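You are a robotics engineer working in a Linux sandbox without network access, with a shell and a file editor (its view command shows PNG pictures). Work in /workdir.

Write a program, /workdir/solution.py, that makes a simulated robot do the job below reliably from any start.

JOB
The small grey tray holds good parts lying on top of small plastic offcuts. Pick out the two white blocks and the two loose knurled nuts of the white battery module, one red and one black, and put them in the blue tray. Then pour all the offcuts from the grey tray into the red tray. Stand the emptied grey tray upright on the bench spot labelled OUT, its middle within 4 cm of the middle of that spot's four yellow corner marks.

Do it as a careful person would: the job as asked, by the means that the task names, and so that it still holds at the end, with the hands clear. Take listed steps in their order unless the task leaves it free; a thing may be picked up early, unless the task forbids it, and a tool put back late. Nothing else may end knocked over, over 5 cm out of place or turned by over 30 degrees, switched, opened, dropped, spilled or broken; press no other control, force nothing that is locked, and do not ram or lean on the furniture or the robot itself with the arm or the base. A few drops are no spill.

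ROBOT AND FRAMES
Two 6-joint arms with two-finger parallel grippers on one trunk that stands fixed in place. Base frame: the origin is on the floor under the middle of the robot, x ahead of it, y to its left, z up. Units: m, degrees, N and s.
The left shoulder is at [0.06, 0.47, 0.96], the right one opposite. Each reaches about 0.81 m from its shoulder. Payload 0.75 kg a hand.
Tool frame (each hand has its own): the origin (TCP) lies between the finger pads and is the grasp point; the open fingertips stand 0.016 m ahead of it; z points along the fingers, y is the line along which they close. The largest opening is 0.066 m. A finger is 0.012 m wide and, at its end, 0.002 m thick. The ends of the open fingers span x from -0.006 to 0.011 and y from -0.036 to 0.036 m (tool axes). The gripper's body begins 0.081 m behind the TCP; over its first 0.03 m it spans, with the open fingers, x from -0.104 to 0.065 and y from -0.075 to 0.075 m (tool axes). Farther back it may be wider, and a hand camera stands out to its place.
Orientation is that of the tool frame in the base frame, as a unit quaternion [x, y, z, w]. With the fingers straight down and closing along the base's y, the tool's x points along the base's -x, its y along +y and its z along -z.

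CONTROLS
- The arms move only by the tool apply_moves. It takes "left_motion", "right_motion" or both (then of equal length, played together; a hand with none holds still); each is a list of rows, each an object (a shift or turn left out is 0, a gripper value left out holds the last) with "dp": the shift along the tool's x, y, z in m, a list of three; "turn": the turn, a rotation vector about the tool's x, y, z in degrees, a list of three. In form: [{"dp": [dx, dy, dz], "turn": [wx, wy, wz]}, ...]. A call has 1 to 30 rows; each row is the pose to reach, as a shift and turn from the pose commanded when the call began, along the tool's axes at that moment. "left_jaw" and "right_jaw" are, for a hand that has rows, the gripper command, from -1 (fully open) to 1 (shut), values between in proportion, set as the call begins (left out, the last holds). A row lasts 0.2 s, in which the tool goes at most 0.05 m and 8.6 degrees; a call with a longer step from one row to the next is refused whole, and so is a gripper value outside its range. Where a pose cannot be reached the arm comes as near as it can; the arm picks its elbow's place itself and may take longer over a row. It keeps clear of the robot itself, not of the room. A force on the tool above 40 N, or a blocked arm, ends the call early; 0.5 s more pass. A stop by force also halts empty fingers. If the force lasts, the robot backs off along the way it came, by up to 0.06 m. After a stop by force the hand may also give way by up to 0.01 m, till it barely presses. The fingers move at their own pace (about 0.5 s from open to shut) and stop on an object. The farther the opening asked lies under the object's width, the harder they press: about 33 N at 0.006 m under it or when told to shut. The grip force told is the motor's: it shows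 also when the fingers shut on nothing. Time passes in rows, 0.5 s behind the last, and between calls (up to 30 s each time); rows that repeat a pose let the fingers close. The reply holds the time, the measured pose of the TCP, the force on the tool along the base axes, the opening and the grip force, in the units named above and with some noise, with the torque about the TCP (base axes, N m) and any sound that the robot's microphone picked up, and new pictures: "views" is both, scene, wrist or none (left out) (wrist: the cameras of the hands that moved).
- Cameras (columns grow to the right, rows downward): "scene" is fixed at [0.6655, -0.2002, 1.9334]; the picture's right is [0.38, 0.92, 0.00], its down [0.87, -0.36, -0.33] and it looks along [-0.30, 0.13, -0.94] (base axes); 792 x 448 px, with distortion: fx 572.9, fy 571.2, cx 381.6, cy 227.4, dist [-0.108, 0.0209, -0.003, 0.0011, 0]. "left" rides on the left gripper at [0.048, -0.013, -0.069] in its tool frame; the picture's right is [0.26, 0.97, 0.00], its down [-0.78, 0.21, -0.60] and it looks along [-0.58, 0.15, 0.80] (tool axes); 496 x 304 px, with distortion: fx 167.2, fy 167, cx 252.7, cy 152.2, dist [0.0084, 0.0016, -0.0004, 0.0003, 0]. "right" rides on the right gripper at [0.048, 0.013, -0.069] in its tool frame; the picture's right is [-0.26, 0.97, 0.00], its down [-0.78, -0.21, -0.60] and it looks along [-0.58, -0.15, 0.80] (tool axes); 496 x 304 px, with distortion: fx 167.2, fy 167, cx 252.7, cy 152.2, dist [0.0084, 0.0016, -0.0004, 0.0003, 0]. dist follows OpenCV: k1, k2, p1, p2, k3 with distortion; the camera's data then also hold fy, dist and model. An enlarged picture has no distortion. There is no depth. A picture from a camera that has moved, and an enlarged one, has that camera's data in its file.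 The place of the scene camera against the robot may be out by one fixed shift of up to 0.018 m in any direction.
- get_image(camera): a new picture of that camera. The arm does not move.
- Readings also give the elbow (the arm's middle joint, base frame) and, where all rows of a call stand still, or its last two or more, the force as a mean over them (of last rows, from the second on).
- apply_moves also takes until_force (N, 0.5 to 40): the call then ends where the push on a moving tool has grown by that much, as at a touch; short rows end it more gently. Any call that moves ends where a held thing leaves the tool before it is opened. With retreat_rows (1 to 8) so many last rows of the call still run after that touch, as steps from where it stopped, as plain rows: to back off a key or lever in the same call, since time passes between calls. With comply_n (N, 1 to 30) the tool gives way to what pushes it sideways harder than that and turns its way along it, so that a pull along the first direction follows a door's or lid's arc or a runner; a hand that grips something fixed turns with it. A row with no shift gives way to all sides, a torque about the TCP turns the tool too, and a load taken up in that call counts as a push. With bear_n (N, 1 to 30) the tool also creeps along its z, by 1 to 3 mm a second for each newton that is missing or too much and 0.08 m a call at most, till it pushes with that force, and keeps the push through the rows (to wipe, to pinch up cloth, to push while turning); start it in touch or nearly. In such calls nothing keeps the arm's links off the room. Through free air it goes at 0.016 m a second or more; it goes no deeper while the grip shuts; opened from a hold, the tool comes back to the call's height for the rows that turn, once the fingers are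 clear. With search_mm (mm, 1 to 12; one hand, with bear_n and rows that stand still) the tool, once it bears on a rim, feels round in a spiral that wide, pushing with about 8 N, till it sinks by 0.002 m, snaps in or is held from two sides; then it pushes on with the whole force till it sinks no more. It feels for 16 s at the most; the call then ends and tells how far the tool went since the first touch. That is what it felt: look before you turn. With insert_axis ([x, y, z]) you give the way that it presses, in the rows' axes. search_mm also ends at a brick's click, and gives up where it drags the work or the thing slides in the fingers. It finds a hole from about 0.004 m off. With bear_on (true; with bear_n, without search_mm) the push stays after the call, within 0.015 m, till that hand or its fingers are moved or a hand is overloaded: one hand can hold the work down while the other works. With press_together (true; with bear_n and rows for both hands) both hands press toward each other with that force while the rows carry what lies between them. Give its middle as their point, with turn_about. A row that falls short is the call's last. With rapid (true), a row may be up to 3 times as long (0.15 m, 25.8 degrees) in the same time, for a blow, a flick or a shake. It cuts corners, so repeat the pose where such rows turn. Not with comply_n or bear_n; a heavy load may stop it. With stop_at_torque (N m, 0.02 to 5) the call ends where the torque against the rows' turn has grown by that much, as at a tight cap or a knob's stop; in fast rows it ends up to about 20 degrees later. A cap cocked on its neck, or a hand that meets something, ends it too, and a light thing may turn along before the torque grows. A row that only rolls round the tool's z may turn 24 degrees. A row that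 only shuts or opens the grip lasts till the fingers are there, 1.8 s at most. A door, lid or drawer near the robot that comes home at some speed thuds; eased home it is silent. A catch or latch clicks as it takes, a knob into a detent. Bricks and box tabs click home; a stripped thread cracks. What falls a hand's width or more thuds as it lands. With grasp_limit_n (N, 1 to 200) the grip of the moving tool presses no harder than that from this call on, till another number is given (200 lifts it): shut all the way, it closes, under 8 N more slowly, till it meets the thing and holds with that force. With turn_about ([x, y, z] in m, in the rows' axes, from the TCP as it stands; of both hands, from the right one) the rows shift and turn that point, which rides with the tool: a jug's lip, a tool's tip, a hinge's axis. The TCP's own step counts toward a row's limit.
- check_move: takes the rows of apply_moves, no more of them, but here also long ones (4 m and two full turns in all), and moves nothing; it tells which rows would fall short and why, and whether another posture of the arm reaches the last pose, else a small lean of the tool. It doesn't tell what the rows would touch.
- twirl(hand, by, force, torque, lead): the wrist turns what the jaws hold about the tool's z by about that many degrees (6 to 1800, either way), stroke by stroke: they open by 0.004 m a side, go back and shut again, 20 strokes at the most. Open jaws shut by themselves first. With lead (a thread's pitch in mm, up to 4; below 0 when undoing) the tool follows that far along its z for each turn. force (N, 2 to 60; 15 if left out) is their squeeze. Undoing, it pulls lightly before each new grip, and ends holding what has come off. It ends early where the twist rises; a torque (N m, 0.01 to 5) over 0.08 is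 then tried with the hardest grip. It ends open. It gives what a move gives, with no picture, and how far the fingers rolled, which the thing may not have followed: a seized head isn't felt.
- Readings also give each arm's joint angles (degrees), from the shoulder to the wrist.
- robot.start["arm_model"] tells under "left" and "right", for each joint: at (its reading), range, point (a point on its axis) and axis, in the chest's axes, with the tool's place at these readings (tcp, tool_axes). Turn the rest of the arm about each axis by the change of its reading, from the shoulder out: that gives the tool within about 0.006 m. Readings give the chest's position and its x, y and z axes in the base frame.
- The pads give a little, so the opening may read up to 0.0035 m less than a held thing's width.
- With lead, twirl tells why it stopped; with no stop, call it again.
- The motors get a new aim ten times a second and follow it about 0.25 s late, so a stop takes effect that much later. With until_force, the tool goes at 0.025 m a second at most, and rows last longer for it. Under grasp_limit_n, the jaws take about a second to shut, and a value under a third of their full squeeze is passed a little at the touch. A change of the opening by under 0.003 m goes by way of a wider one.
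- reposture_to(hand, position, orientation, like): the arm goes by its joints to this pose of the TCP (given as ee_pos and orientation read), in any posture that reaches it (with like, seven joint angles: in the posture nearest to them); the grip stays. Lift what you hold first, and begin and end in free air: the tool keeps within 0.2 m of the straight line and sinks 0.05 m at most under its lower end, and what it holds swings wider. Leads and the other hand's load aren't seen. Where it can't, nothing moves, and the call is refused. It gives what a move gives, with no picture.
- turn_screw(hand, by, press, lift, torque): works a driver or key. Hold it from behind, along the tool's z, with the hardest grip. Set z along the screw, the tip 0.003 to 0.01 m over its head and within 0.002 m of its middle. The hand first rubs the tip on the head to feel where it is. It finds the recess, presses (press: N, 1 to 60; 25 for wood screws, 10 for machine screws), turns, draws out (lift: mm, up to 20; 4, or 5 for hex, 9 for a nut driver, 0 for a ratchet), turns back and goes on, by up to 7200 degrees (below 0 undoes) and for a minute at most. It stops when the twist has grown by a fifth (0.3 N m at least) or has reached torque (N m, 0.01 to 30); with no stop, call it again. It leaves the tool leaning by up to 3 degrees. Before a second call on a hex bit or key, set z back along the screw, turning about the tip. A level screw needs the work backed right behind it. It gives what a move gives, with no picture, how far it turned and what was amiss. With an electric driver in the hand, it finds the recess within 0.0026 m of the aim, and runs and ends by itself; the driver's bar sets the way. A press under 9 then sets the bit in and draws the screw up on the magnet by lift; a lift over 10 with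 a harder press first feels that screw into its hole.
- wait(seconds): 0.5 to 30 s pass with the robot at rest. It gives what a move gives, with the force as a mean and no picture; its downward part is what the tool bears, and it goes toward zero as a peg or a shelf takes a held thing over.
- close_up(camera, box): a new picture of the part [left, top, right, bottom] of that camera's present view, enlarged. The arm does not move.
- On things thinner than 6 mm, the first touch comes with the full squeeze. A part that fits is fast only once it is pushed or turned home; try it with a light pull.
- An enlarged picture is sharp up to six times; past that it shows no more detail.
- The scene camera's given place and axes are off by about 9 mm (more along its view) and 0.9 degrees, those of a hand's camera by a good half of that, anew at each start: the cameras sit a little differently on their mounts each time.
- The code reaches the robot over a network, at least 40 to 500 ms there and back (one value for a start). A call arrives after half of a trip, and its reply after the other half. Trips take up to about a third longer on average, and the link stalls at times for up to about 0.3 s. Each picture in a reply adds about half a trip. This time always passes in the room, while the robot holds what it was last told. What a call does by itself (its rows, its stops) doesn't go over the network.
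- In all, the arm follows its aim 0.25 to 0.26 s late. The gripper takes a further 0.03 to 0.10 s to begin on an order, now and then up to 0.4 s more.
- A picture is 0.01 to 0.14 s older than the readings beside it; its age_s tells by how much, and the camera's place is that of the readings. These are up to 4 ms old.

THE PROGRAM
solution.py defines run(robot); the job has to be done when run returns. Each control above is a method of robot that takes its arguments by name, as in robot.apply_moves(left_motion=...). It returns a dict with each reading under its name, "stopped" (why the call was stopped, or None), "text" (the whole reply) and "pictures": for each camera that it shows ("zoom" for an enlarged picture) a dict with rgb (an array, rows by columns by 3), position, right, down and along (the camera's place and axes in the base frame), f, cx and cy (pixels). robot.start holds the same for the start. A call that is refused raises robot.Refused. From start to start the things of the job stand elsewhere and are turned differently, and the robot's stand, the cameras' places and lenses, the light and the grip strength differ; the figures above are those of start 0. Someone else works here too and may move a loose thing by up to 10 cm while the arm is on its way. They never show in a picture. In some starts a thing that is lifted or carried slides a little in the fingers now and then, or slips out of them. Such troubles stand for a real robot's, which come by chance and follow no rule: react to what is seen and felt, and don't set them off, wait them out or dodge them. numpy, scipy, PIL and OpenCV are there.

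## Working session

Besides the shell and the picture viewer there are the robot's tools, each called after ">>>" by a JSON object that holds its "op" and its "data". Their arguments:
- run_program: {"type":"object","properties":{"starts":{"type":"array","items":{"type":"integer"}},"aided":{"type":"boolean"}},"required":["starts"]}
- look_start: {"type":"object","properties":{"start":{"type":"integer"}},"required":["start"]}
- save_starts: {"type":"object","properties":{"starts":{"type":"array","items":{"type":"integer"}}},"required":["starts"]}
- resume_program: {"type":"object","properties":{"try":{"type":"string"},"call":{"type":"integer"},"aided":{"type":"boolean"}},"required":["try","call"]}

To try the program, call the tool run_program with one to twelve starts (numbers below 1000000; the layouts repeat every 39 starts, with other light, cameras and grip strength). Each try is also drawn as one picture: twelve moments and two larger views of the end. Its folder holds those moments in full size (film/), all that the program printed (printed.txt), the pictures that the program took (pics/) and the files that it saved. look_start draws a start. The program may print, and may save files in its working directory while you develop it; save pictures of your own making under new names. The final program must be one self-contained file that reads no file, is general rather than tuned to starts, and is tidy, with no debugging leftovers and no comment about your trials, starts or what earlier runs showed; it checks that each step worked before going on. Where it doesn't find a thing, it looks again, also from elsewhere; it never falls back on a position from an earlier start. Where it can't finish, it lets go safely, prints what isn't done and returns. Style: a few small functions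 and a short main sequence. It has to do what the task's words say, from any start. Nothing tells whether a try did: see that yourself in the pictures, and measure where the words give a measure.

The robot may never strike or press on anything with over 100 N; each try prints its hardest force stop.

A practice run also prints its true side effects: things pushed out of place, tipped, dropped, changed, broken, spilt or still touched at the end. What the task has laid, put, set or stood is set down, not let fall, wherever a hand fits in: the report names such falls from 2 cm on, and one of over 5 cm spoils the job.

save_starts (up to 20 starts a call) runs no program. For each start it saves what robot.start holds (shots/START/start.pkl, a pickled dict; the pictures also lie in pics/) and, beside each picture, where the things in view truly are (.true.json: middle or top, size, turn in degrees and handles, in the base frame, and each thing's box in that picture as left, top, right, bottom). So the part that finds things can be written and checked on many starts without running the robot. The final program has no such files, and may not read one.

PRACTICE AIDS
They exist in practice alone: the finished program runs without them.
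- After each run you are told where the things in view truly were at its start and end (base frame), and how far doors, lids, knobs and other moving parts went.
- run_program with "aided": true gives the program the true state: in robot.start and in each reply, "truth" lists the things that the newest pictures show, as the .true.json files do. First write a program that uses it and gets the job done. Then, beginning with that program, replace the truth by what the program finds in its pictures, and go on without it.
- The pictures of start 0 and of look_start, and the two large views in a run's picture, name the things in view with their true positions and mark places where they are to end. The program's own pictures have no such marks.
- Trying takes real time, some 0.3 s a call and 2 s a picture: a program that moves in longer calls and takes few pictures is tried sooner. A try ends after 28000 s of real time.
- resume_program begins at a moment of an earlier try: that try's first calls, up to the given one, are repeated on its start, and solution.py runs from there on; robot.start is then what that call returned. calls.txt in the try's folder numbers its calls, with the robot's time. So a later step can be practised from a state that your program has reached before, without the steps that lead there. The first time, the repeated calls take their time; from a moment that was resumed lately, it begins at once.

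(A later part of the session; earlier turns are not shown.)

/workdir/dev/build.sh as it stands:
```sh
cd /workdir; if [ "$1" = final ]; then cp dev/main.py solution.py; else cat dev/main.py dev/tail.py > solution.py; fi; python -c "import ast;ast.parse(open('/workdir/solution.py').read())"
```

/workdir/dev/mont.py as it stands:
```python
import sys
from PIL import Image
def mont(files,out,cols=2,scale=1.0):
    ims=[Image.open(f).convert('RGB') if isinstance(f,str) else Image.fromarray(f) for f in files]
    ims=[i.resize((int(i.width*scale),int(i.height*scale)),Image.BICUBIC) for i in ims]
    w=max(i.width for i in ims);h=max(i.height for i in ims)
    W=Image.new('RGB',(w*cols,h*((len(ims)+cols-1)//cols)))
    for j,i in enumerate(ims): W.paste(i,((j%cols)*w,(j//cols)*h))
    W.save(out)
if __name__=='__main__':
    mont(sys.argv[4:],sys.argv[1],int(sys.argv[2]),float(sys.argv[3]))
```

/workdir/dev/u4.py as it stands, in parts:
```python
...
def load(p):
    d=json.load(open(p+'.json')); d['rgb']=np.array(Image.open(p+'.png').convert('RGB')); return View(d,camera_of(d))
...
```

>>> {"op": "run_program", "data": {"starts": [17,28,11], "aided": true}}

```text
start 17: the program ran to its end; ended at 376 s after 206 calls; force stops 0; side effects: none; picture: runs/053_start17/film.png
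truly, at the start (base frame, m): spacer block middle [0.42, -0.234, 0.9], turned 90.0 degrees; busbar tray top [0.497, -0.424, 0.884], turned -85.0 degrees; spacer block middle [0.42, -0.165, 0.898], turned 89.0 degrees; knurled terminal nut middle [0.436, -0.202, 0.894], turned 89.0 degrees; knurled terminal nut middle [0.404, -0.201, 0.894], turned 92.0 degrees; scrap tray middle [0.42, -0.2, 0.9], turned 90.0 degrees; reject tray middle [0.386, 0.12, 0.9], turned 55.0 degrees; plastic offcut middle [0.435, -0.225, 0.887], turned 90.0 degrees; plastic offcut middle [0.435, -0.18, 0.887], turned 110.0 degrees; plastic offcut middle [0.405, -0.225, 0.887], turned 130.0 degrees; plastic offcut middle [0.405, -0.18, 0.887], turned 150.0 degrees; outfeed spot top [0.64, -0.17, 0.88], turned 90.0 degrees; busbar tray middle [0.497, -0.424, 0.89], turned -85.0 degrees; marker pen middle [0.549, 0.65, 0.889], turned 92.0 degrees; knurled terminal nut middle [0.596, 0.24, 0.946], turned -87.0 degrees
truly, at the end (base frame, m): spacer block middle [0.525, -0.353, 0.894], turned 16.0 degrees; busbar tray top [0.497, -0.424, 0.884], turned -86.0 degrees; spacer block middle [0.511, -0.399, 0.893], turned 9.0 degrees; knurled terminal nut middle [0.475, -0.351, 0.891], turned 107.0 degrees; knurled terminal nut middle [0.464, -0.394, 0.891], turned 106.0 degrees; scrap tray middle [0.645, -0.162, 0.9], turned 91.0 degrees; reject tray middle [0.386, 0.12, 0.9], turned 55.0 degrees; plastic offcut middle [0.353, 0.05, 0.887], turned -118.0 degrees; plastic offcut middle [0.324, 0.032, 0.887], turned 64.0 degrees; plastic offcut middle [0.353, 0.023, 0.887], turned 62.0 degrees; plastic offcut middle [0.301, 0.047, 0.891], turned -113.0 degrees; outfeed spot top [0.64, -0.17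, 0.88], turned 90.0 degrees; busbar tray middle [0.497, -0.424, 0.89], turned -86.0 degrees; marker pen middle [0.549, 0.65, 0.889], turned 92.0 degrees; sponge middle [0.6, -0.675, 0.896]
truly, parts that move: test button slides from 0 (shut) to 3 (open) mm: -0 at the start, -0 to -0 on the way, -0 at the end; probe switch turns from 0 (shut) to 90 (open) degrees: 0 at the start, 0 to 0 on the way, 0 at the end; test range dial turns from 0 (shut) to 90 (open) degrees: 0 at the start, 0 to 0 on the way, 0 at the end
calls 206 clock 375.6

start 28: the program ran to its end; ended at 316 s after 203 calls; force stops 0; side effects: none; picture: runs/053_start28/film.png
truly, at the start (base frame, m): spacer block middle [0.42, -0.234, 0.9], turned 90.0 degrees; busbar tray top [0.478, -0.408, 0.884], turned 49.0 degrees; spacer block middle [0.42, -0.165, 0.898], turned 89.0 degrees; knurled terminal nut middle [0.436, -0.202, 0.894], turned 89.0 degrees; knurled terminal nut middle [0.404, -0.201, 0.894], turned 92.0 degrees; scrap tray middle [0.42, -0.2, 0.9], turned 90.0 degrees; reject tray middle [0.372, 0.104, 0.9], turned 89.0 degrees; plastic offcut middle [0.435, -0.225, 0.887], turned 90.0 degrees; plastic offcut middle [0.435, -0.18, 0.887], turned 110.0 degrees; plastic offcut middle [0.405, -0.225, 0.887], turned 130.0 degrees; plastic offcut middle [0.405, -0.18, 0.887], turned 150.0 degrees; outfeed spot top [0.64, -0.17, 0.88], turned 90.0 degrees; busbar tray middle [0.478, -0.408, 0.89], turned 49.0 degrees; marker pen middle [0.549, 0.65, 0.889], turned 92.0 degrees; knurled terminal nut middle [0.596, 0.24, 0.946], turned -87.0 degrees
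truly, at the end (base frame, m): spacer block middle [0.528, -0.362, 0.894], turned 15.0 degrees; busbar tray top [0.478, -0.408, 0.884], turned 49.0 degrees; spacer block middle [0.505, -0.327, 0.893], turned 18.0 degrees; knurled terminal nut middle [0.484, -0.382, 0.891], turned 107.0 degrees; knurled terminal nut middle [0.441, -0.402, 0.891], turned 102.0 degrees; scrap tray middle [0.66, -0.162, 0.9], turned 90.0 degrees; reject tray middle [0.372, 0.104, 0.9], turned 89.0 degrees; plastic offcut middle [0.327, 0.012, 0.887], turned 151.0 degrees; plastic offcut middle [0.352, 0.0, 0.887], turned -123.0 degrees; plastic offcut middle [0.325, 0.044, 0.887], turned 62.0 degrees; plastic offcut middle [0.387, -0.003, 0.887], turned -126.0 degrees; outfeed spot top [0.64, -0.17, 0.88], turned 90.0 degrees; busbar tray middle [0.478, -0.408, 0.89], turned 49.0 degrees; marker pen middle [0.549, 0.65, 0.889], turned 92.0 degrees; sponge middle [0.6, -0.675, 0.896]
truly, parts that move: test button slides from 0 (shut) to 3 (open) mm: -0 at the start, -0 to -0 on the way, -0 at the end; probe switch turns from 0 (shut) to 90 (open) degrees: 0 at the start, 0 to 0 on the way, 0 at the end; test range dial turns from 0 (shut) to 90 (open) degrees: 0 at the start, 0 to 0 on the way, 0 at the end
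calls 203 clock 315.6

start 11: the program ran to its end; ended at 349 s after 188 calls; force stops 0; side effects: scrap on the floor; picture: runs/053_start11/film.png
truly, at the start (base frame, m): spacer block middle [0.42, 0.066, 0.9], turned 90.0 degrees; busbar tray top [0.438, -0.185, 0.884], turned 95.0 degrees; spacer block middle [0.42, 0.135, 0.898], turned 89.0 degrees; knurled terminal nut middle [0.436, 0.098, 0.894], turned 89.0 degrees; knurled terminal nut middle [0.404, 0.099, 0.894], turned 92.0 degrees; scrap tray middle [0.42, 0.1, 0.9], turned 90.0 degrees; reject tray middle [0.421, 0.364, 0.9], turned -102.0 degrees; plastic offcut middle [0.435, 0.075, 0.887], turned 90.0 degrees; plastic offcut middle [0.435, 0.12, 0.887], turned 110.0 degrees; plastic offcut middle [0.405, 0.075, 0.887], turned 130.0 degrees; plastic offcut middle [0.405, 0.12, 0.887], turned 150.0 degrees; outfeed spot top [0.64, 0.13, 0.88], turned 90.0 degrees; sponge middle [0.6, -0.375, 0.896]; busbar tray middle [0.438, -0.185, 0.89], turned 95.0 degrees; knurled terminal nut middle [0.604, 0.4, 0.946], turned -87.0 degrees
truly, at the end (base frame, m): spacer block middle [0.465, -0.147, 0.894], turned 123.0 degrees; busbar tray top [0.439, -0.186, 0.884], turned 95.0 degrees; spacer block middle [0.424, -0.175, 0.893], turned 124.0 degrees; knurled terminal nut middle [0.398, -0.136, 0.891], turned 44.0 degrees; knurled terminal nut middle [0.431, -0.109, 0.891], turned -155.0 degrees; scrap tray middle [0.633, 0.129, 0.9], turned 91.0 degrees; reject tray middle [0.421, 0.364, 0.9], turned -102.0 degrees; plastic offcut middle [0.447, 0.361, 0.887], turned 166.0 degrees; plastic offcut middle [0.433, 0.367, 0.891], turned 73.0 degrees; plastic offcut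 middle [0.424, 0.329, 0.887], turned -108.0 degrees; outfeed spot top [0.64, 0.13, 0.88], turned 90.0 degrees
truly, parts that move: test button slides from 0 (shut) to 3 (open) mm: -0 at the start, -0 to -0 on the way, -0 at the end; probe switch turns from 0 (shut) to 90 (open) degrees: 0 at the start, 0 to 0 on the way, 0 at the end; emergency stop button slides from 0 (shut) to 8 (open) mm: 0 at the start, 0 to 0 on the way, 0 at the end; test range dial turns from 0 (shut) to 90 (open) degrees: 0 at the start, 0 to 0 on the way, 0 at the end; tester power switch turns from 0 (shut) to 90 (open) degrees: 90 at the start, 90 to 90 on the way, 90 at the end; reset button slides from 0 (shut) to 3 (open) mm: -0 at the start, -0 to -0 on the way, -0 at the end
calls 188 clock 348.9
```

```bash
cd /workdir; grep -E "look_for_spill|grip 0.0" runs/053_start11/log.txt | tail -9 | cut -c1-140; python3 - <<'E'
import pickle
st,L=pickle.load(open('/workdir/runs/053_start11/log.pkl','rb'))
for i,c in enumerate(L):
    r=c[2]
    if isinstance(r,dict):
        if 'heard' in r: print(i+1,c[0],r.get('clock'),r['heard'])
        if c[0]=='get_image' and 'scene' in r.get('pictures',{}) and i>100:
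            T=r['truth']['things'] if isinstance(r['truth'],dict) else r['truth']
            print(i+1,[[round(x,3) for x in t['centre']] for t in T if 'offcut' in t['name']])
E
cp dev/main.py dev/main_v12.py; sh dev/build.sh final; cmp solution.py dev/main.py && echo same; awk 'length>115{print FILENAME": "FNR}' solution.py; grep -n "#" solution.py; grep -nE "open\(|pickle|truth|import os" solution.py; python3 -m pyflakes solution.py 2>&1 | head; wc -l solution.py
```

```text
#80 139s grip 0.0 -> 22.1 [410.8  97.8 907.8] h-167 t30 
#105 184s grip 0.0 -> 1.9 [438.4 159.5 915.3] h-1 t50 
#125 227s look_for_spill [328. -44.] [ 330. -100.] 
#133 244s grip 0.0 -> 21.0 [331.7 -42.5 898.8] h-5 t30 
#145 266s look_for_spill [322. -42.] [ 332. -100.] 
#153 283s grip 0.0 -> 20.6 [305.7 -43.7 897.6] h-7 t31 
#166 306s look_for_spill [ 332. -100.] 
#174 323s grip 0.0 -> 13.0 [ 328.4 -102.5  898.9] h-81 t20 
#187 347s look_for_spill  
107 [[0.439, 0.055, 0.912], [0.43, 0.091, 0.911], [0.408, 0.043, 0.912], [0.399, 0.089, 0.911]]
108 apply_moves 191.8 thud, thud, thud
125 [[0.321, -0.099, 0.883], [0.326, -0.043, 0.887], [0.311, -0.041, 0.883]]
145 [[0.321, -0.099, 0.883], [0.429, 0.358, 0.891], [0.311, -0.041, 0.883]]
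166 [[0.321, -0.099, 0.883], [0.433, 0.367, 0.891], [0.424, 0.329, 0.887]]
187 [[0.447, 0.361, 0.887], [0.433, 0.367, 0.891], [0.424, 0.329, 0.887]]
same
24:# The least contrast that a part shows in the grey tray, in the blue one and on the bench.
29:# The joint ranges in use; the wrist's bend is kept away from straight.
33:# How far friction and weight leave each joint from its aim after it has moved down or up its range.
35:# Outer points of the hand behind the fingers, in the tool frame: camera, rail, bracket and wrist.
49:# ---------------------------------------------------------------- geometry
159:# ---------------------------------------------------------------- pictures
368:    # In a tray, two blocks may touch; what stands on end or lies on its side shows a smaller outline.
496:# ---------------------------------------------------------------- the arm
509:        # The thing in the fingers as it lay when gripped, its pose and points in the tool frame, its width.
641:            # With the elbow nearly straight, friction alone can read as a stopping force.
724:# ---------------------------------------------------------------- the bench
765:        # Where one offcut was spilt, fainter specks are worth a look too.
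840:# ---------------------------------------------------------------- plans
850:    # A hand that must lean to reach the blue tray grasps leaning, so that the part comes down flatter.
916:    # A nut that lies on its face has no long side, so every other time a nut's outline is not heeded.
1017:# ---------------------------------------------------------------- steps
1025:    # Dipping the fingers on the way keeps the wrist from stretching out, where it would whirl round.
python3.13: No module named pyflakes
1406 solution.py
```

>>> {"op": "run_program", "data": {"starts": [175,176,177,178,179,180,181,182,183,184,185,186]}}

```text
start 175: the program ran to its end; ended at 178 s after 123 calls; force stops 0; side effects: none; picture: runs/054_start175/film.png
truly, at the start (base frame, m): spacer block middle [0.37, 0.066, 0.9], turned 90.0 degrees; busbar tray top [0.33, -0.178, 0.884], turned -120.0 degrees; spacer block middle [0.37, 0.135, 0.898], turned 89.0 degrees; knurled terminal nut middle [0.386, 0.098, 0.894], turned 89.0 degrees; knurled terminal nut middle [0.354, 0.099, 0.894], turned 92.0 degrees; scrap tray middle [0.37, 0.1, 0.9], turned 90.0 degrees; reject tray middle [0.337, 0.48, 0.9], turned 66.0 degrees; plastic offcut middle [0.385, 0.075, 0.887], turned 90.0 degrees; plastic offcut middle [0.385, 0.12, 0.887], turned 110.0 degrees; plastic offcut middle [0.355, 0.075, 0.887], turned 130.0 degrees; plastic offcut middle [0.355, 0.12, 0.887], turned 150.0 degrees; outfeed spot top [0.59, 0.13, 0.88], turned 90.0 degrees; knurled terminal nut middle [0.554, 0.4, 0.946], turned -87.0 degrees; sponge middle [0.55, -0.375, 0.896]; busbar tray middle [0.33, -0.178, 0.89], turned -120.0 degrees; battery module middle [0.55, 0.47, 0.913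], turned -87.0 degrees
truly, at the end (base frame, m): spacer block middle [0.381, -0.123, 0.894], turned 116.0 degrees; busbar tray top [0.33, -0.178, 0.884], turned -120.0 degrees; spacer block middle [0.334, -0.141, 0.893], turned 112.0 degrees; knurled terminal nut middle [0.297, -0.165, 0.891], turned 30.0 degrees; knurled terminal nut middle [0.335, -0.09, 0.891], turned 20.0 degrees; scrap tray middle [0.595, 0.132, 0.9], turned 91.0 degrees; reject tray middle [0.337, 0.48, 0.9], turned 65.0 degrees; plastic offcut middle [0.361, 0.433, 0.887], turned -16.0 degrees; plastic offcut middle [0.326, 0.391, 0.887], turned -85.0 degrees; plastic offcut middle [0.346, 0.47, 0.891], turned 91.0 degrees; plastic offcut middle [0.315, 0.373, 0.895], turned 165.0 degrees; outfeed spot top [0.59, 0.13, 0.88], turned 90.0 degrees; knurled terminal nut middle [0.546, 0.54, 0.946], turned -87.0 degrees; battery module middle [0.55, 0.47, 0.913], turned -87.0 degrees; knurled terminal nut middle [0.554, 0.4, 0.946], turned -87.0 degrees
truly, parts that move: test button slides from 0 (shut) to 3 (open) mm: -0 at the start, -0 to -0 on the way, -0 at the end; probe switch turns from 0 (shut) to 90 (open) degrees: 0 at the start, 0 to 0 on the way, 0 at the end; emergency stop button slides from 0 (shut) to 8 (open) mm: 0 at the start, 0 to 0 on the way, 0 at the end; tester power switch turns from 0 (shut) to 90 (open) degrees: 90 at the start, 90 to 90 on the way, 90 at the end; test range dial turns from 0 (shut) to 90 (open) degrees: 0 at the start, 0 to 0 on the way, 0 at the end

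start 176: the program ran to its end; ended at 173 s after 122 calls; force stops 0; side effects: none; picture: runs/054_start176/film.png
truly, at the start (base frame, m): spacer block middle [0.37, 0.116, 0.9], turned 90.0 degrees; busbar tray top [0.372, -0.137, 0.884], turned 99.0 degrees; spacer block middle [0.37, 0.185, 0.898], turned 89.0 degrees; knurled terminal nut middle [0.386, 0.148, 0.894], turned 89.0 degrees; knurled terminal nut middle [0.354, 0.149, 0.894], turned 92.0 degrees; scrap tray middle [0.37, 0.15, 0.9], turned 90.0 degrees; reject tray middle [0.389, 0.47, 0.9], turned -94.0 degrees; plastic offcut middle [0.385, 0.125, 0.887], turned 90.0 degrees; plastic offcut middle [0.385, 0.17, 0.887], turned 110.0 degrees; plastic offcut middle [0.355, 0.125, 0.887], turned 130.0 degrees; plastic offcut middle [0.355, 0.17, 0.887], turned 150.0 degrees; outfeed spot top [0.59, 0.18, 0.88], turned 90.0 degrees; sponge middle [0.55, -0.325, 0.896]; knurled terminal nut middle [0.554, 0.45, 0.946], turned -87.0 degrees; busbar tray middle [0.372, -0.137, 0.89], turned 99.0 degrees
truly, at the end (base frame, m): spacer block middle [0.416, -0.144, 0.894], turned 122.0 degrees; busbar tray top [0.372, -0.137, 0.884], turned 100.0 degrees; spacer block middle [0.355, -0.132, 0.893], turned 116.0 degrees; knurled terminal nut middle [0.336, -0.092, 0.891], turned 30.0 degrees; knurled terminal nut middle [0.313, -0.057, 0.891], turned 27.0 degrees; scrap tray middle [0.605, 0.167, 0.9], turned 91.0 degrees; reject tray middle [0.389, 0.47, 0.9], turned -94.0 degrees; plastic offcut middle [0.371, 0.588, 0.887], turned -53.0 degrees; plastic offcut middle [0.373, 0.485, 0.887], turned 50.0 degrees; plastic offcut middle [0.355, 0.504, 0.887], turned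 30.0 degrees; plastic offcut middle [0.379, 0.547, 0.887], turned -73.0 degrees; outfeed spot top [0.59, 0.18, 0.88], turned 90.0 degrees; knurled terminal nut middle [0.546, 0.59, 0.946], turned -87.0 degrees; battery module middle [0.55, 0.52, 0.913], turned -87.0 degrees; knurled terminal nut middle [0.554, 0.45, 0.946], turned -87.0 degrees
truly, parts that move: test button slides from 0 (shut) to 3 (open) mm: -0 at the start, -0 to -0 on the way, -0 at the end; emergency stop button slides from 0 (shut) to 8 (open) mm: 0 at the start, 0 to 0 on the way, 0 at the end; probe switch turns from 0 (shut) to 90 (open) degrees: 0 at the start, 0 to 0 on the way, 0 at the end; reset button slides from 0 (shut) to 3 (open) mm: -0 at the start, -0 to -0 on the way, -0 at the end; test range dial turns from 0 (shut) to 90 (open) degrees: 0 at the start, 0 to 0 on the way, 0 at the end; tester power switch turns from 0 (shut) to 90 (open) degrees: 90 at the start, 90 to 90 on the way, 90 at the end; right clamp arm turns from 0 (shut) to 85 (open) degrees: 0 at the start, 0 to 0 on the way, 0 at the end

start 177: the program ran to its end; ended at 226 s after 130 calls; force stops 0; side effects: none; picture: runs/054_start177/film.png
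truly, at the start (base frame, m): spacer block middle [0.47, 0.116, 0.9], turned 90.0 degrees; busbar tray top [0.43, -0.185, 0.884], turned 133.0 degrees; spacer block middle [0.47, 0.185, 0.898], turned 89.0 degrees; knurled terminal nut middle [0.486, 0.148, 0.894], turned 89.0 degrees; knurled terminal nut middle [0.454, 0.149, 0.894], turned 92.0 degrees; scrap tray middle [0.47, 0.15, 0.9], turned 90.0 degrees; reject tray middle [0.437, 0.415, 0.9], turned 63.0 degrees; plastic offcut middle [0.485, 0.125, 0.887], turned 90.0 degrees; plastic offcut middle [0.485, 0.17, 0.887], turned 110.0 degrees; plastic offcut middle [0.455, 0.17, 0.887], turned 150.0 degrees; outfeed spot top [0.69, 0.18, 0.88], turned 90.0 degrees; busbar tray middle [0.43, -0.185, 0.89], turned 133.0 degrees
truly, at the end (base frame, m): spacer block middle [0.437, -0.139, 0.894], turned 121.0 degrees; busbar tray top [0.43, -0.185, 0.884], turned 133.0 degrees; spacer block middle [0.389, -0.163, 0.893], turned 115.0 degrees; knurled terminal nut middle [0.345, -0.155, 0.891], turned 30.0 degrees; knurled terminal nut middle [0.413, -0.101, 0.891], turned 10.0 degrees; scrap tray middle [0.69, 0.179, 0.9], turned 90.0 degrees; reject tray middle [0.437, 0.415, 0.9], turned 63.0 degrees; plastic offcut middle [0.401, 0.396, 0.887], turned -73.0 degrees; plastic offcut middle [0.416, 0.356, 0.887], turned -77.0 degrees; plastic offcut middle [0.369, 0.391, 0.891], turned -30.0 degrees; plastic offcut middle [0.392, 0.322, 0.887], turned -34.0 degrees; outfeed spot top [0.69, 0.18, 0.88], turned 90.0 degrees; knurled terminal nut middle [0.646, 0.59, 0.946], turned -87.0 degrees
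truly, parts that move: test button slides from 0 (shut) to 3 (open) mm: -0 at the start, -0 to -0 on the way, -0 at the end; probe switch turns from 0 (shut) to 90 (open) degrees: 0 at the start, 0 to 0 on the way, 0 at the end

start 178: the program ran to its end; ended at 197 s after 126 calls; force stops 0; side effects: none; picture: runs/054_start178/film.png
truly, at the start (base frame, m): spacer block middle [0.42, 0.066, 0.9], turned 90.0 degrees; busbar tray top [0.384, -0.194, 0.884], turned -177.0 degrees; spacer block middle [0.42, 0.135, 0.898], turned 89.0 degrees; knurled terminal nut middle [0.436, 0.098, 0.894], turned 89.0 degrees; knurled terminal nut middle [0.404, 0.099, 0.894], turned 92.0 degrees; scrap tray middle [0.42, 0.1, 0.9], turned 90.0 degrees; reject tray middle [0.411, 0.503, 0.9], turned 113.0 degrees; plastic offcut middle [0.435, 0.075, 0.887], turned 90.0 degrees; plastic offcut middle [0.435, 0.12, 0.887], turned 110.0 degrees; plastic offcut middle [0.405, 0.075, 0.887], turned 130.0 degrees; plastic offcut middle [0.405, 0.12, 0.887], turned 150.0 degrees; outfeed spot top [0.64, 0.13, 0.88], turned 90.0 degrees; knurled terminal nut middle [0.604, 0.4, 0.946], turned -87.0 degrees; busbar tray middle [0.384, -0.194, 0.89], turned -177.0 degrees; sponge middle [0.6, -0.375, 0.896]; battery module middle [0.6, 0.47, 0.913], turned -87.0 degrees
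truly, at the end (base frame, m): spacer block middle [0.427, -0.15, 0.894], turned 118.0 degrees; busbar tray top [0.384, -0.194, 0.884], turned -177.0 degrees; spacer block middle [0.377, -0.168, 0.893], turned 115.0 degrees; knurled terminal nut middle [0.334, -0.189, 0.891], turned 34.0 degrees; knurled terminal nut middle [0.312, -0.159, 0.891], turned 29.0 degrees; scrap tray middle [0.64, 0.134, 0.9], turned 91.0 degrees; reject tray middle [0.411, 0.503, 0.9], turned 113.0 degrees; plastic offcut middle [0.442, 0.441, 0.887], turned 69.0 degrees; plastic offcut middle [0.409, 0.374, 0.887], turned -5.0 degrees; plastic offcut middle [0.398, 0.399, 0.887], turned 92.0 degrees; plastic offcut middle [0.423, 0.446, 0.89], turned 35.0 degrees; outfeed spot top [0.64, 0.13, 0.88], turned 90.0 degrees; knurled terminal nut middle [0.596, 0.54, 0.946], turned -87.0 degrees; battery module middle [0.6, 0.47, 0.913], turned -87.0 degrees
truly, parts that move: test button slides from 0 (shut) to 3 (open) mm: -0 at the start, -0 to -0 on the way, -0 at the end; probe switch turns from 0 (shut) to 90 (open) degrees: 0 at the start, 0 to 0 on the way, 0 at the end; emergency stop button slides from 0 (shut) to 8 (open) mm: 0 at the start, 0 to 0 on the way, 0 at the end; tester power switch turns from 0 (shut) to 90 (open) degrees: 90 at the start, 90 to 90 on the way, 90 at the end; test range dial turns from 0 (shut) to 90 (open) degrees: 0 at the start, 0 to 0 on the way, 0 at the end

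start 179: the program ran to its end; ended at 210 s after 129 calls; force stops 0; side effects: none; picture: runs/054_start179/film.png
truly, at the start (base frame, m): spacer block middle [0.47, 0.116, 0.9], turned 90.0 degrees; busbar tray top [0.501, -0.113, 0.884], turned -50.0 degrees; spacer block middle [0.47, 0.185, 0.898], turned 89.0 degrees; knurled terminal nut middle [0.486, 0.148, 0.894], turned 89.0 degrees; knurled terminal nut middle [0.454, 0.149, 0.894], turned 92.0 degrees; scrap tray middle [0.47, 0.15, 0.9], turned 90.0 degrees; reject tray middle [0.414, 0.375, 0.9], turned 94.0 degrees; plastic offcut middle [0.485, 0.125, 0.887], turned 90.0 degrees; plastic offcut middle [0.485, 0.17, 0.887], turned 110.0 degrees; plastic offcut middle [0.455, 0.125, 0.887], turned 130.0 degrees; plastic offcut middle [0.455, 0.17, 0.887], turned 150.0 degrees; outfeed spot top [0.69, 0.18, 0.88], turned 90.0 degrees
truly, at the end (base frame, m): spacer block middle [0.501, -0.067, 0.894], turned 129.0 degrees; busbar tray top [0.501, -0.113, 0.884], turned -50.0 degrees; spacer block middle [0.479, -0.111, 0.893], turned 128.0 degrees; knurled terminal nut middle [0.453, -0.065, 0.891], turned 43.0 degrees; knurled terminal nut middle [0.485, -0.024, 0.891], turned 48.0 degrees; scrap tray middle [0.696, 0.175, 0.9], turned 80.0 degrees; reject tray middle [0.414, 0.375, 0.9], turned 94.0 degrees; plastic offcut middle [0.411, 0.452, 0.887], turned -62.0 degrees; plastic offcut middle [0.379, 0.407, 0.887], turned 65.0 degrees; plastic offcut middle [0.416, 0.409, 0.887], turned 10.0 degrees; plastic offcut middle [0.342, 0.476, 0.887], turned -73.0 degrees; outfeed spot top [0.69, 0.18, 0.88], turned 90.0 degrees
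truly, parts that move: test button slides from 0 (shut) to 3 (open) mm: -0 at the start, -0 to -0 on the way, -0 at the end; probe switch turns from 0 (shut) to 90 (open) degrees: 0 at the start, 0 to 0 on the way, 0 at the end; right clamp arm turns from 0 (shut) to 85 (open) degrees: 0 at the start, 0 to 0 on the way, 0 at the end

start 180: the program ran to its end; ended at 226 s after 136 calls; force stops 0; side effects: none; picture: runs/054_start180/film.png
truly, at the start (base frame, m): spacer block middle [0.37, 0.066, 0.9], turned 90.0 degrees; busbar tray top [0.41, -0.181, 0.884], turned -65.0 degrees; spacer block middle [0.37, 0.135, 0.898], turned 89.0 degrees; knurled terminal nut middle [0.386, 0.098, 0.894], turned 89.0 degrees; knurled terminal nut middle [0.354, 0.099, 0.894], turned 92.0 degrees; scrap tray middle [0.37, 0.1, 0.9], turned 90.0 degrees; reject tray middle [0.326, 0.393, 0.9], turned -74.0 degrees; plastic offcut middle [0.385, 0.075, 0.887], turned 90.0 degrees; plastic offcut middle [0.385, 0.12, 0.887], turned 110.0 degrees; plastic offcut middle [0.355, 0.075, 0.887], turned 130.0 degrees; plastic offcut middle [0.355, 0.12, 0.887], turned 150.0 degrees; outfeed spot top [0.59, 0.13, 0.88], turned 90.0 degrees; knurled terminal nut middle [0.554, 0.4, 0.946], turned -87.0 degrees; sponge middle [0.55, -0.375, 0.896]; battery module middle [0.55, 0.47, 0.913], turned -87.0 degrees; knurled terminal nut middle [0.546, 0.54, 0.946], turned -87.0 degrees
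truly, at the end (base frame, m): spacer block middle [0.415, -0.139, 0.894], turned 120.0 degrees; busbar tray top [0.41, -0.181, 0.884], turned -65.0 degrees; spacer block middle [0.393, -0.183, 0.893], turned 116.0 degrees; knurled terminal nut middle [0.405, -0.092, 0.891], turned 35.0 degrees; knurled terminal nut middle [0.366, -0.124, 0.891], turned 19.0 degrees; scrap tray middle [0.583, 0.123, 0.9], turned 91.0 degrees; reject tray middle [0.326, 0.393, 0.9], turned -74.0 degrees; plastic offcut middle [0.332, 0.335, 0.887], turned 71.0 degrees; plastic offcut middle [0.29, 0.333, 0.887], turned -131.0 degrees; plastic offcut middle [0.31, 0.377, 0.887], turned 35.0 degrees; plastic offcut middle [0.336, 0.267, 0.887], turned 175.0 degrees; outfeed spot top [0.59, 0.13, 0.88], turned 90.0 degrees; knurled terminal nut middle [0.546, 0.54, 0.946], turned -87.0 degrees; battery module middle [0.55, 0.47, 0.913], turned -87.0 degrees; knurled terminal nut middle [0.554, 0.4, 0.946], turned -87.0 degrees
truly, parts that move: test button slides from 0 (shut) to 3 (open) mm: -0 at the start, -0 to -0 on the way, -0 at the end; probe switch turns from 0 (shut) to 90 (open) degrees: 0 at the start, 0 to 0 on the way, 0 at the end; test range dial turns from 0 (shut) to 90 (open) degrees: 0 at the start, 0 to 0 on the way, 0 at the end

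start 181: the program ran to its end; ended at 240 s after 133 calls; force stops 0; side effects: none; picture: runs/054_start181/film.png
truly, at the start (base frame, m): spacer block middle [0.42, 0.066, 0.9], turned 90.0 degrees; busbar tray top [0.421, -0.207, 0.884], turned 168.0 degrees; spacer block middle [0.42, 0.135, 0.898], turned 89.0 degrees; knurled terminal nut middle [0.436, 0.098, 0.894], turned 89.0 degrees; knurled terminal nut middle [0.404, 0.099, 0.894], turned 92.0 degrees; scrap tray middle [0.42, 0.1, 0.9], turned 90.0 degrees; reject tray middle [0.402, 0.375, 0.9], turned 120.0 degrees; plastic offcut middle [0.435, 0.12, 0.887], turned 110.0 degrees; plastic offcut middle [0.405, 0.075, 0.887], turned 130.0 degrees; plastic offcut middle [0.405, 0.12, 0.887], turned 150.0 degrees; outfeed spot top [0.64, 0.13, 0.88], turned 90.0 degrees; busbar tray middle [0.421, -0.207, 0.89], turned 168.0 degrees; sponge middle [0.6, -0.375, 0.896]; knurled terminal nut middle [0.604, 0.4, 0.946], turned -87.0 degrees
truly, at the end (base frame, m): spacer block middle [0.429, -0.166, 0.894], turned 119.0 degrees; busbar tray top [0.42, -0.206, 0.884], turned 168.0 degrees; spacer block middle [0.385, -0.187, 0.893], turned 116.0 degrees; knurled terminal nut middle [0.355, -0.204, 0.891], turned 33.0 degrees; knurled terminal nut middle [0.356, -0.155, 0.891], turned -167.0 degrees; scrap tray middle [0.628, 0.135, 0.9], turned 80.0 degrees; reject tray middle [0.402, 0.375, 0.9], turned 120.0 degrees; plastic offcut middle [0.345, 0.447, 0.887], turned -26.0 degrees; plastic offcut middle [0.368, 0.439, 0.887], turned -59.0 degrees; plastic offcut middle [0.3, 0.448, 0.887], turned 160.0 degrees; plastic offcut middle [0.372, 0.492, 0.887], turned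 13.0 degrees; outfeed spot top [0.64, 0.13, 0.88], turned 90.0 degrees; knurled terminal nut middle [0.596, 0.54, 0.946], turned -87.0 degrees
truly, parts that move: test button slides from 0 (shut) to 3 (open) mm: -0 at the start, -0 to -0 on the way, -0 at the end; probe switch turns from 0 (shut) to 90 (open) degrees: 0 at the start, 0 to 0 on the way, 0 at the end; emergency stop button slides from 0 (shut) to 8 (open) mm: 0 at the start, 0 to 0 on the way, 0 at the end; test range dial turns from 0 (shut) to 90 (open) degrees: 0 at the start, 0 to 0 on the way, 0 at the end; right clamp arm turns from 0 (shut) to 85 (open) degrees: 0 at the start, 0 to 0 on the way, 0 at the end

start 182: the program ran to its end; ended at 177 s after 125 calls; force stops 0; side effects: none; picture: runs/054_start182/film.png
truly, at the start (base frame, m): spacer block middle [0.42, 0.066, 0.9], turned 90.0 degrees; busbar tray top [0.424, -0.137, 0.884], turned 177.0 degrees; spacer block middle [0.42, 0.135, 0.898], turned 89.0 degrees; knurled terminal nut middle [0.436, 0.098, 0.894], turned 89.0 degrees; knurled terminal nut middle [0.404, 0.099, 0.894], turned 92.0 degrees; scrap tray middle [0.42, 0.1, 0.9], turned 90.0 degrees; reject tray middle [0.396, 0.396, 0.9], turned 124.0 degrees; plastic offcut middle [0.435, 0.075, 0.887], turned 90.0 degrees; plastic offcut middle [0.435, 0.12, 0.887], turned 110.0 degrees; plastic offcut middle [0.405, 0.075, 0.887], turned 130.0 degrees; plastic offcut middle [0.405, 0.12, 0.887], turned 150.0 degrees; outfeed spot top [0.64, 0.13, 0.88], turned 90.0 degrees; sponge middle [0.6, -0.375, 0.896]; knurled terminal nut middle [0.604, 0.4, 0.946], turned -87.0 degrees
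truly, at the end (base frame, m): spacer block middle [0.445, -0.1, 0.894], turned 115.0 degrees; busbar tray top [0.424, -0.137, 0.884], turned 177.0 degrees; spacer block middle [0.397, -0.114, 0.893], turned 118.0 degrees; knurled terminal nut middle [0.358, -0.135, 0.891], turned 30.0 degrees; knurled terminal nut middle [0.353, -0.105, 0.891], turned 32.0 degrees; scrap tray middle [0.641, 0.13, 0.9], turned 90.0 degrees; reject tray middle [0.396, 0.396, 0.9], turned 124.0 degrees; plastic offcut middle [0.324, 0.381, 0.887], turned 34.0 degrees; plastic offcut middle [0.287, 0.429, 0.887], turned 127.0 degrees; plastic offcut middle [0.351, 0.381, 0.887], turned 130.0 degrees; plastic offcut middle [0.377, 0.36, 0.887], turned 42.0 degrees; outfeed spot top [0.64, 0.13, 0.88], turned 90.0 degrees; knurled terminal nut middle [0.596, 0.54, 0.946], turned -87.0 degrees; battery module middle [0.6, 0.47, 0.913], turned -87.0 degrees
truly, parts that move: test button slides from 0 (shut) to 3 (open) mm: -0 at the start, -0 to -0 on the way, -0 at the end; probe switch turns from 0 (shut) to 90 (open) degrees: 0 at the start, 0 to 0 on the way, 0 at the end; test range dial turns from 0 (shut) to 90 (open) degrees: 0 at the start, 0 to 0 on the way, 0 at the end; emergency stop button slides from 0 (shut) to 8 (open) mm: 0 at the start, 0 to 0 on the way, 0 at the end

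start 183: the program ran to its end; ended at 202 s after 122 calls; force stops 0; side effects: none; picture: runs/054_start183/film.png
truly, at the start (base frame, m): spacer block middle [0.37, 0.116, 0.9], turned 90.0 degrees; busbar tray top [0.348, -0.084, 0.884], turned 7.0 degrees; spacer block middle [0.37, 0.185, 0.898], turned 89.0 degrees; knurled terminal nut middle [0.386, 0.148, 0.894], turned 89.0 degrees; knurled terminal nut middle [0.354, 0.149, 0.894], turned 92.0 degrees; scrap tray middle [0.37, 0.15, 0.9], turned 90.0 degrees; reject tray middle [0.336, 0.441, 0.9], turned -99.0 degrees; plastic offcut middle [0.385, 0.125, 0.887], turned 90.0 degrees; plastic offcut middle [0.385, 0.17, 0.887], turned 110.0 degrees; plastic offcut middle [0.355, 0.125, 0.887], turned 130.0 degrees; plastic offcut middle [0.355, 0.17, 0.887], turned 150.0 degrees; outfeed spot top [0.59, 0.18, 0.88], turned 90.0 degrees; sponge middle [0.55, -0.325, 0.896]; knurled terminal nut middle [0.554, 0.45, 0.946], turned -87.0 degrees; busbar tray middle [0.348, -0.084, 0.89], turned 7.0 degrees
truly, at the end (base frame, m): spacer block middle [0.403, -0.04, 0.894], turned 121.0 degrees; busbar tray top [0.348, -0.084, 0.884], turned 7.0 degrees; spacer block middle [0.352, -0.044, 0.893], turned 115.0 degrees; knurled terminal nut middle [0.307, -0.058, 0.891], turned 30.0 degrees; knurled terminal nut middle [0.266, -0.044, 0.891], turned 28.0 degrees; scrap tray middle [0.593, 0.176, 0.9], turned 90.0 degrees; reject tray middle [0.336, 0.441, 0.9], turned -99.0 degrees; plastic offcut middle [0.343, 0.522, 0.891], turned 95.0 degrees; plastic offcut middle [0.346, 0.444, 0.887], turned 46.0 degrees; plastic offcut middle [0.376, 0.461, 0.887], turned -98.0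 degrees; plastic offcut middle [0.345, 0.488, 0.891], turned 180.0 degrees; outfeed spot top [0.59, 0.18, 0.88], turned 90.0 degrees; knurled terminal nut middle [0.546, 0.59, 0.946], turned -87.0 degrees; battery module middle [0.55, 0.52, 0.913], turned -87.0 degrees; knurled terminal nut middle [0.554, 0.45, 0.946], turned -87.0 degrees
truly, parts that move: test button slides from 0 (shut) to 3 (open) mm: -0 at the start, -0 to -0 on the way, -0 at the end; emergency stop button slides from 0 (shut) to 8 (open) mm: 0 at the start, 0 to 0 on the way, 0 at the end; probe switch turns from 0 (shut) to 90 (open) degrees: 0 at the start, 0 to 0 on the way, 0 at the end; tester power switch turns from 0 (shut) to 90 (open) degrees: 90 at the start, 90 to 90 on the way, 90 at the end; right clamp arm turns from 0 (shut) to 85 (open) degrees: 0 at the start, 0 to 0 on the way, 0 at the end; test range dial turns from 0 (shut) to 90 (open) degrees: 0 at the start, 0 to 0 on the way, 0 at the end

start 184: the program ran to its end; ended at 169 s after 121 calls; force stops 0; side effects: none; picture: runs/054_start184/film.png
truly, at the start (base frame, m): spacer block middle [0.42, -0.234, 0.9], turned 90.0 degrees; busbar tray top [0.478, -0.408, 0.884], turned 49.0 degrees; spacer block middle [0.42, -0.165, 0.898], turned 89.0 degrees; knurled terminal nut middle [0.436, -0.202, 0.894], turned 89.0 degrees; knurled terminal nut middle [0.404, -0.201, 0.894], turned 92.0 degrees; scrap tray middle [0.42, -0.2, 0.9], turned 90.0 degrees; reject tray middle [0.372, 0.104, 0.9], turned 89.0 degrees; plastic offcut middle [0.435, -0.225, 0.887], turned 90.0 degrees; plastic offcut middle [0.435, -0.18, 0.887], turned 110.0 degrees; plastic offcut middle [0.405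, -0.225, 0.887], turned 130.0 degrees; plastic offcut middle [0.405, -0.18, 0.887], turned 150.0 degrees; outfeed spot top [0.64, -0.17, 0.88], turned 90.0 degrees; busbar tray middle [0.478, -0.408, 0.89], turned 49.0 degrees; marker pen middle [0.549, 0.65, 0.889], turned 92.0 degrees; knurled terminal nut middle [0.596, 0.24, 0.946], turned -87.0 degrees
truly, at the end (base frame, m): spacer block middle [0.525, -0.362, 0.894], turned 14.0 degrees; busbar tray top [0.478, -0.408, 0.884], turned 49.0 degrees; spacer block middle [0.506, -0.322, 0.893], turned 18.0 degrees; knurled terminal nut middle [0.48, -0.367, 0.891], turned 102.0 degrees; knurled terminal nut middle [0.446, -0.396, 0.891], turned 102.0 degrees; scrap tray middle [0.641, -0.172, 0.9], turned 90.0 degrees; reject tray middle [0.372, 0.104, 0.9], turned 89.0 degrees; plastic offcut middle [0.325, 0.114, 0.891], turned 4.0 degrees; plastic offcut middle [0.396, 0.083, 0.891], turned -53.0 degrees; plastic offcut middle [0.417, 0.075, 0.887], turned -101.0 degrees; plastic offcut middle [0.37, 0.084, 0.887], turned 73.0 degrees; outfeed spot top [0.64, -0.17, 0.88], turned 90.0 degrees; busbar tray middle [0.478, -0.408, 0.89], turned 49.0 degrees; marker pen middle [0.549, 0.65, 0.889], turned 92.0 degrees; sponge middle [0.6, -0.675, 0.896]
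truly, parts that move: test button slides from 0 (shut) to 3 (open) mm: -0 at the start, -0 to -0 on the way, -0 at the end; probe switch turns from 0 (shut) to 90 (open) degrees: 0 at the start, 0 to 0 on the way, 0 at the end; right clamp arm turns from 0 (shut) to 85 (open) degrees: 0 at the start, 0 to 0 on the way, 0 at the end

start 185: the program ran to its end; ended at 425 s after 267 calls; force stops 0; side effects: none; picture: runs/054_start185/film.png
truly, at the start (base frame, m): spacer block middle [0.47, 0.116, 0.9], turned 90.0 degrees; busbar tray top [0.547, -0.138, 0.884], turned -90.0 degrees; spacer block middle [0.47, 0.185, 0.898], turned 89.0 degrees; knurled terminal nut middle [0.486, 0.148, 0.894], turned 89.0 degrees; knurled terminal nut middle [0.454, 0.149, 0.894], turned 92.0 degrees; scrap tray middle [0.47, 0.15, 0.9], turned 90.0 degrees; reject tray middle [0.478, 0.387, 0.9], turned -79.0 degrees; plastic offcut middle [0.485, 0.125, 0.887], turned 90.0 degrees; plastic offcut middle [0.485, 0.17, 0.887], turned 110.0 degrees; outfeed spot top [0.69, 0.18, 0.88], turned 90.0 degrees
truly, at the end (base frame, m): spacer block middle [0.587, -0.061, 0.894], turned 136.0 degrees; busbar tray top [0.551, -0.139, 0.884], turned -89.0 degrees; spacer block middle [0.544, -0.083, 0.893], turned 138.0 degrees; knurled terminal nut middle [0.52, -0.125, 0.891], turned 51.0 degrees; knurled terminal nut middle [0.524, -0.191, 0.891], turned 80.0 degrees; scrap tray middle [0.699, 0.175, 0.9], turned 81.0 degrees; reject tray middle [0.478, 0.387, 0.9], turned -80.0 degrees; plastic offcut middle [0.509, 0.418, 0.887], turned -164.0 degrees; plastic offcut middle [0.508, 0.469, 0.887], turned -74.0 degrees; plastic offcut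 middle [0.466, 0.478, 0.887], turned -22.0 degrees; plastic offcut middle [0.406, 0.402, 0.887], turned 93.0 degrees; outfeed spot top [0.69, 0.18, 0.88], turned 90.0 degrees; knurled terminal nut middle [0.646, 0.59, 0.946], turned -87.0 degrees
truly, parts that move: test button slides from 0 (shut) to 3 (open) mm: -0 at the start, -0 to -0 on the way, -0 at the end; probe switch turns from 0 (shut) to 90 (open) degrees: 0 at the start, 0 to 0 on the way, 0 at the end; emergency stop button slides from 0 (shut) to 8 (open) mm: 0 at the start, 0 to 0 on the way, 0 at the end; test range dial turns from 0 (shut) to 90 (open) degrees: 0 at the start, 0 to 0 on the way, 0 at the end; right clamp arm turns from 0 (shut) to 85 (open) degrees: 0 at the start, 0 to 0 on the way, 0 at the end

start 186: the program ran to its end; ended at 255 s after 130 calls; force stops 0; side effects: none; picture: runs/054_start186/film.png
truly, at the start (base frame, m): spacer block middle [0.42, 0.066, 0.9], turned 90.0 degrees; busbar tray top [0.385, -0.223, 0.884], turned -51.0 degrees; spacer block middle [0.42, 0.135, 0.898], turned 89.0 degrees; knurled terminal nut middle [0.436, 0.098, 0.894], turned 89.0 degrees; knurled terminal nut middle [0.404, 0.099, 0.894], turned 92.0 degrees; scrap tray middle [0.42, 0.1, 0.9], turned 90.0 degrees; reject tray middle [0.401, 0.469, 0.9], turned -82.0 degrees; plastic offcut middle [0.435, 0.075, 0.887], turned 90.0 degrees; plastic offcut middle [0.435, 0.12, 0.887], turned 110.0 degrees; plastic offcut middle [0.405, 0.075, 0.887], turned 130.0 degrees; plastic offcut middle [0.405, 0.12, 0.887], turned 150.0 degrees; outfeed spot top [0.64, 0.13, 0.88], turned 90.0 degrees; busbar tray middle [0.385, -0.223, 0.89], turned -51.0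 degrees; sponge middle [0.6, -0.375, 0.896]; knurled terminal nut middle [0.604, 0.4, 0.946], turned -87.0 degrees
truly, at the end (base frame, m): spacer block middle [0.397, -0.171, 0.894], turned 118.0 degrees; busbar tray top [0.385, -0.223, 0.884], turned -51.0 degrees; spacer block middle [0.347, -0.194, 0.893], turned 117.0 degrees; knurled terminal nut middle [0.299, -0.188, 0.891], turned 28.0 degrees; knurled terminal nut middle [0.357, -0.127, 0.891], turned -129.0 degrees; scrap tray middle [0.635, 0.135, 0.9], turned 90.0 degrees; reject tray middle [0.401, 0.469, 0.9], turned -82.0 degrees; plastic offcut middle [0.424, 0.4, 0.887], turned -107.0 degrees; plastic offcut middle [0.403, 0.415, 0.887], turned 82.0 degrees; plastic offcut middle [0.344, 0.392, 0.887], turned -60.0 degrees; plastic offcut middle [0.368, 0.37, 0.887], turned 49.0 degrees; outfeed spot top [0.64, 0.13, 0.88], turned 90.0 degrees; knurled terminal nut middle [0.596, 0.54, 0.946], turned -87.0 degrees
truly, parts that move: test button slides from 0 (shut) to 3 (open) mm: -0 at the start, -0 to -0 on the way, -0 at the end; probe switch turns from 0 (shut) to 90 (open) degrees: 0 at the start, 0 to 0 on the way, 0 at the end; emergency stop button slides from 0 (shut) to 8 (open) mm: 0 at the start, 0 to 0 on the way, 0 at the end; tester power switch turns from 0 (shut) to 90 (open) degrees: 90 at the start, 90 to 90 on the way, 90 at the end; test range dial turns from 0 (shut) to 90 (open) degrees: 0 at the start, 0 to 0 on the way, 0 at the end
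```

View /workdir/runs/054_start185/film.png

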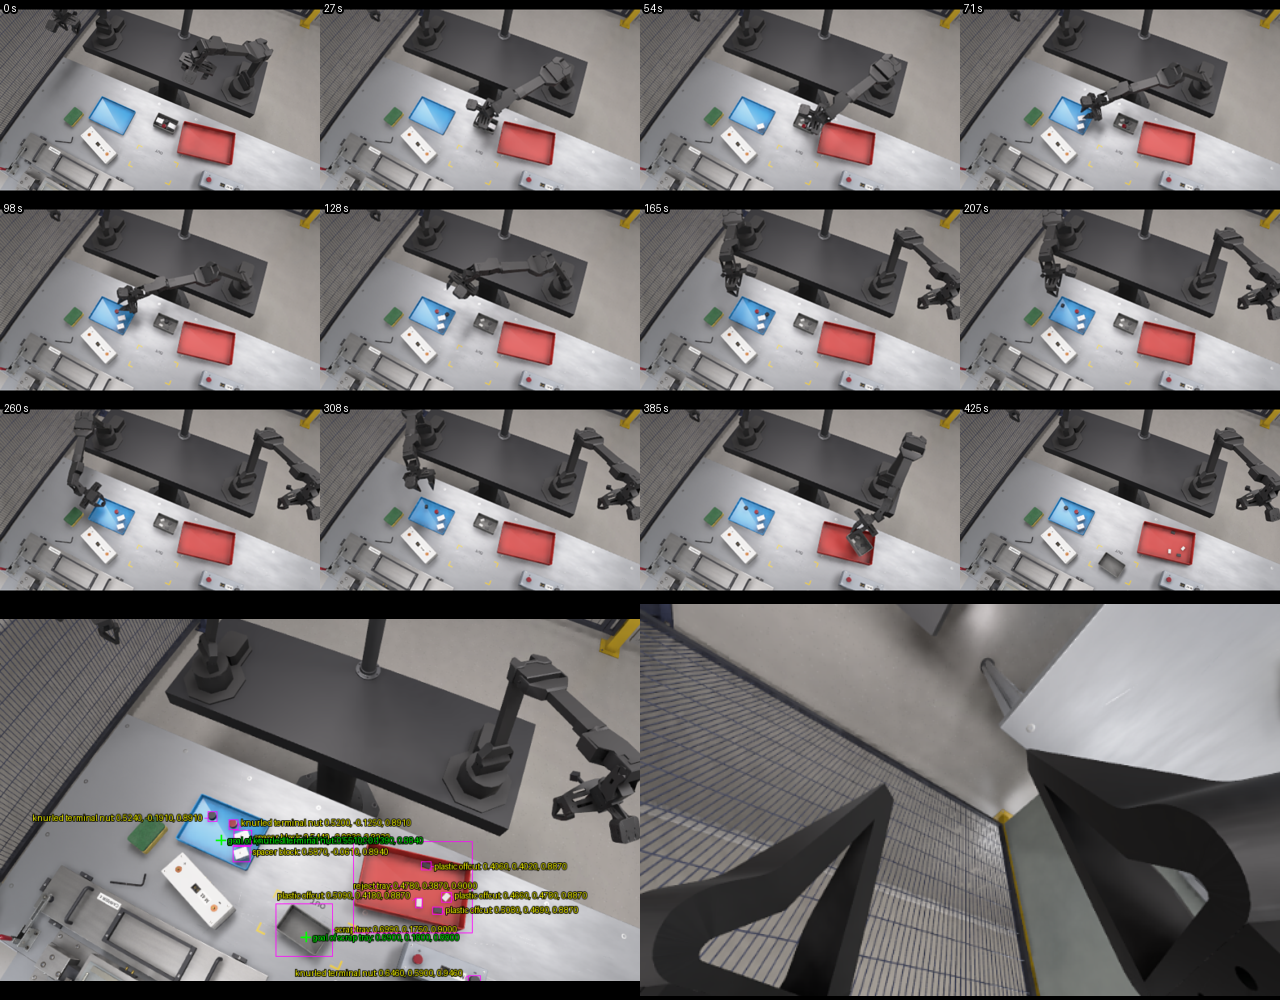

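```bash
cd /workdir/runs/054_start185; cat printed.txt; ls pics | grep png | tr '\n' ' '; sed -n 85,125p calls.txt | cut -c1-110
```

```text
000_left.png 000_right.png 000_scene.png 003_scene.png 005_left.png 008_left.png 010_left.png 013_left.png 014_zoom.png 016_left.png 017_zoom.png 021_zoom.png 028_zoom.png 036_left.png 037_zoom.png 039_left.png 040_zoom.png 044_zoom.png 052_zoom.png 059_left.png 060_zoom.png 063_left.png 064_zoom.png 066_zoom.png 074_zoom.png 081_left.png 082_zoom.png 085_left.png 086_zoom.png 088_zoom.png 096_zoom.png 103_left.png 104_zoom.png 106_left.png 107_zoom.png 111_left.png 112_zoom.png 114_left.png 115_zoom.png 120_right.png 122_right.png 125_right.png 126_zoom.png 128_right.png 129_zoom.png 132_right.png 133_zoom.png 136_zoom.png 139_zoom.png 147_zoom.png 155_right.png 156_zoom.png 158_right.png 159_zoom.png 161_right.png 163_zoom.png 165_zoom.png 167_zoom.png 174_zoom.png 182_right.png 183_zoom.png 185_right.png 186_zoom.png 188_right.png 189_zoom.png 192_zoom.png 195_zoom.png 203_zoom.png 211_right.png 212_zoom.png 214_right.png 215_zoom.png 217_right.png 218_zoom.png 220_zoom.png 222_zoom.png 229_zoom.png 237_right.png 238_zoom.png 240_right.png 241_zoom.png 243_right.png 244_zoom.png 246_zoom.png 248_zoom.png 255_zoom.png 263_right.png 264_zoom.png 269_left.png 270_zoom.png 274_left.png 276_left.png 277_zoom.png 279_zoom.png 285_scene.png 298_left.png 299_zoom.png 302_zoom.png 304_scene.png 85 128.5 s get_image
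86 129.1 s close_up
87 130.6 s apply_moves
88 130.8 s get_image
89 131.4 s close_up
90 135.8 s apply_moves
91 137.6 s apply_moves
92 137.9 s get_image
93 138.4 s close_up
94 141.6 s apply_moves
95 141.8 s get_image
96 142.4 s close_up
97 146.8 s apply_moves
98 150.2 s apply_moves
99 152.6 s reposture_to
100 153.0 s get_image
101 154.5 s apply_moves
102 154.8 s get_image
103 156.2 s apply_moves
104 156.5 s get_image
105 157.0 s close_up
106 160.7 s apply_moves
107 161.0 s get_image
108 161.6 s close_up
109 164.7 s apply_moves
110 165.0 s get_image
111 165.5 s close_up
112 170.0 s apply_moves
113 171.8 s apply_moves
114 172.1 s close_up
115 174.3 s apply_moves
116 174.5 s close_up
117 176.1 s apply_moves
118 177.1 s apply_moves
119 178.5 s apply_moves
120 179.9 s apply_moves
121 184.1 s apply_moves
122 186.2 s apply_moves
123 186.5 s close_up
124 188.3 s apply_moves
125 189.5 s apply_moves
```

```bash
cd /workdir/runs/054_start185/pics; python3 - <<'E'
import sys; sys.path.insert(0,'/workdir/dev')
from mont import mont
import numpy as np
from PIL import Image
ims=[np.array(Image.open(f'{n:03d}_zoom.png').convert('RGB')) for n in (88,96,104,107,126,139,156,183,212,238,264,270)]
mont(ims,'/workdir/dev/a.png',4,0.95)
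E
```

```text
(no output)
```

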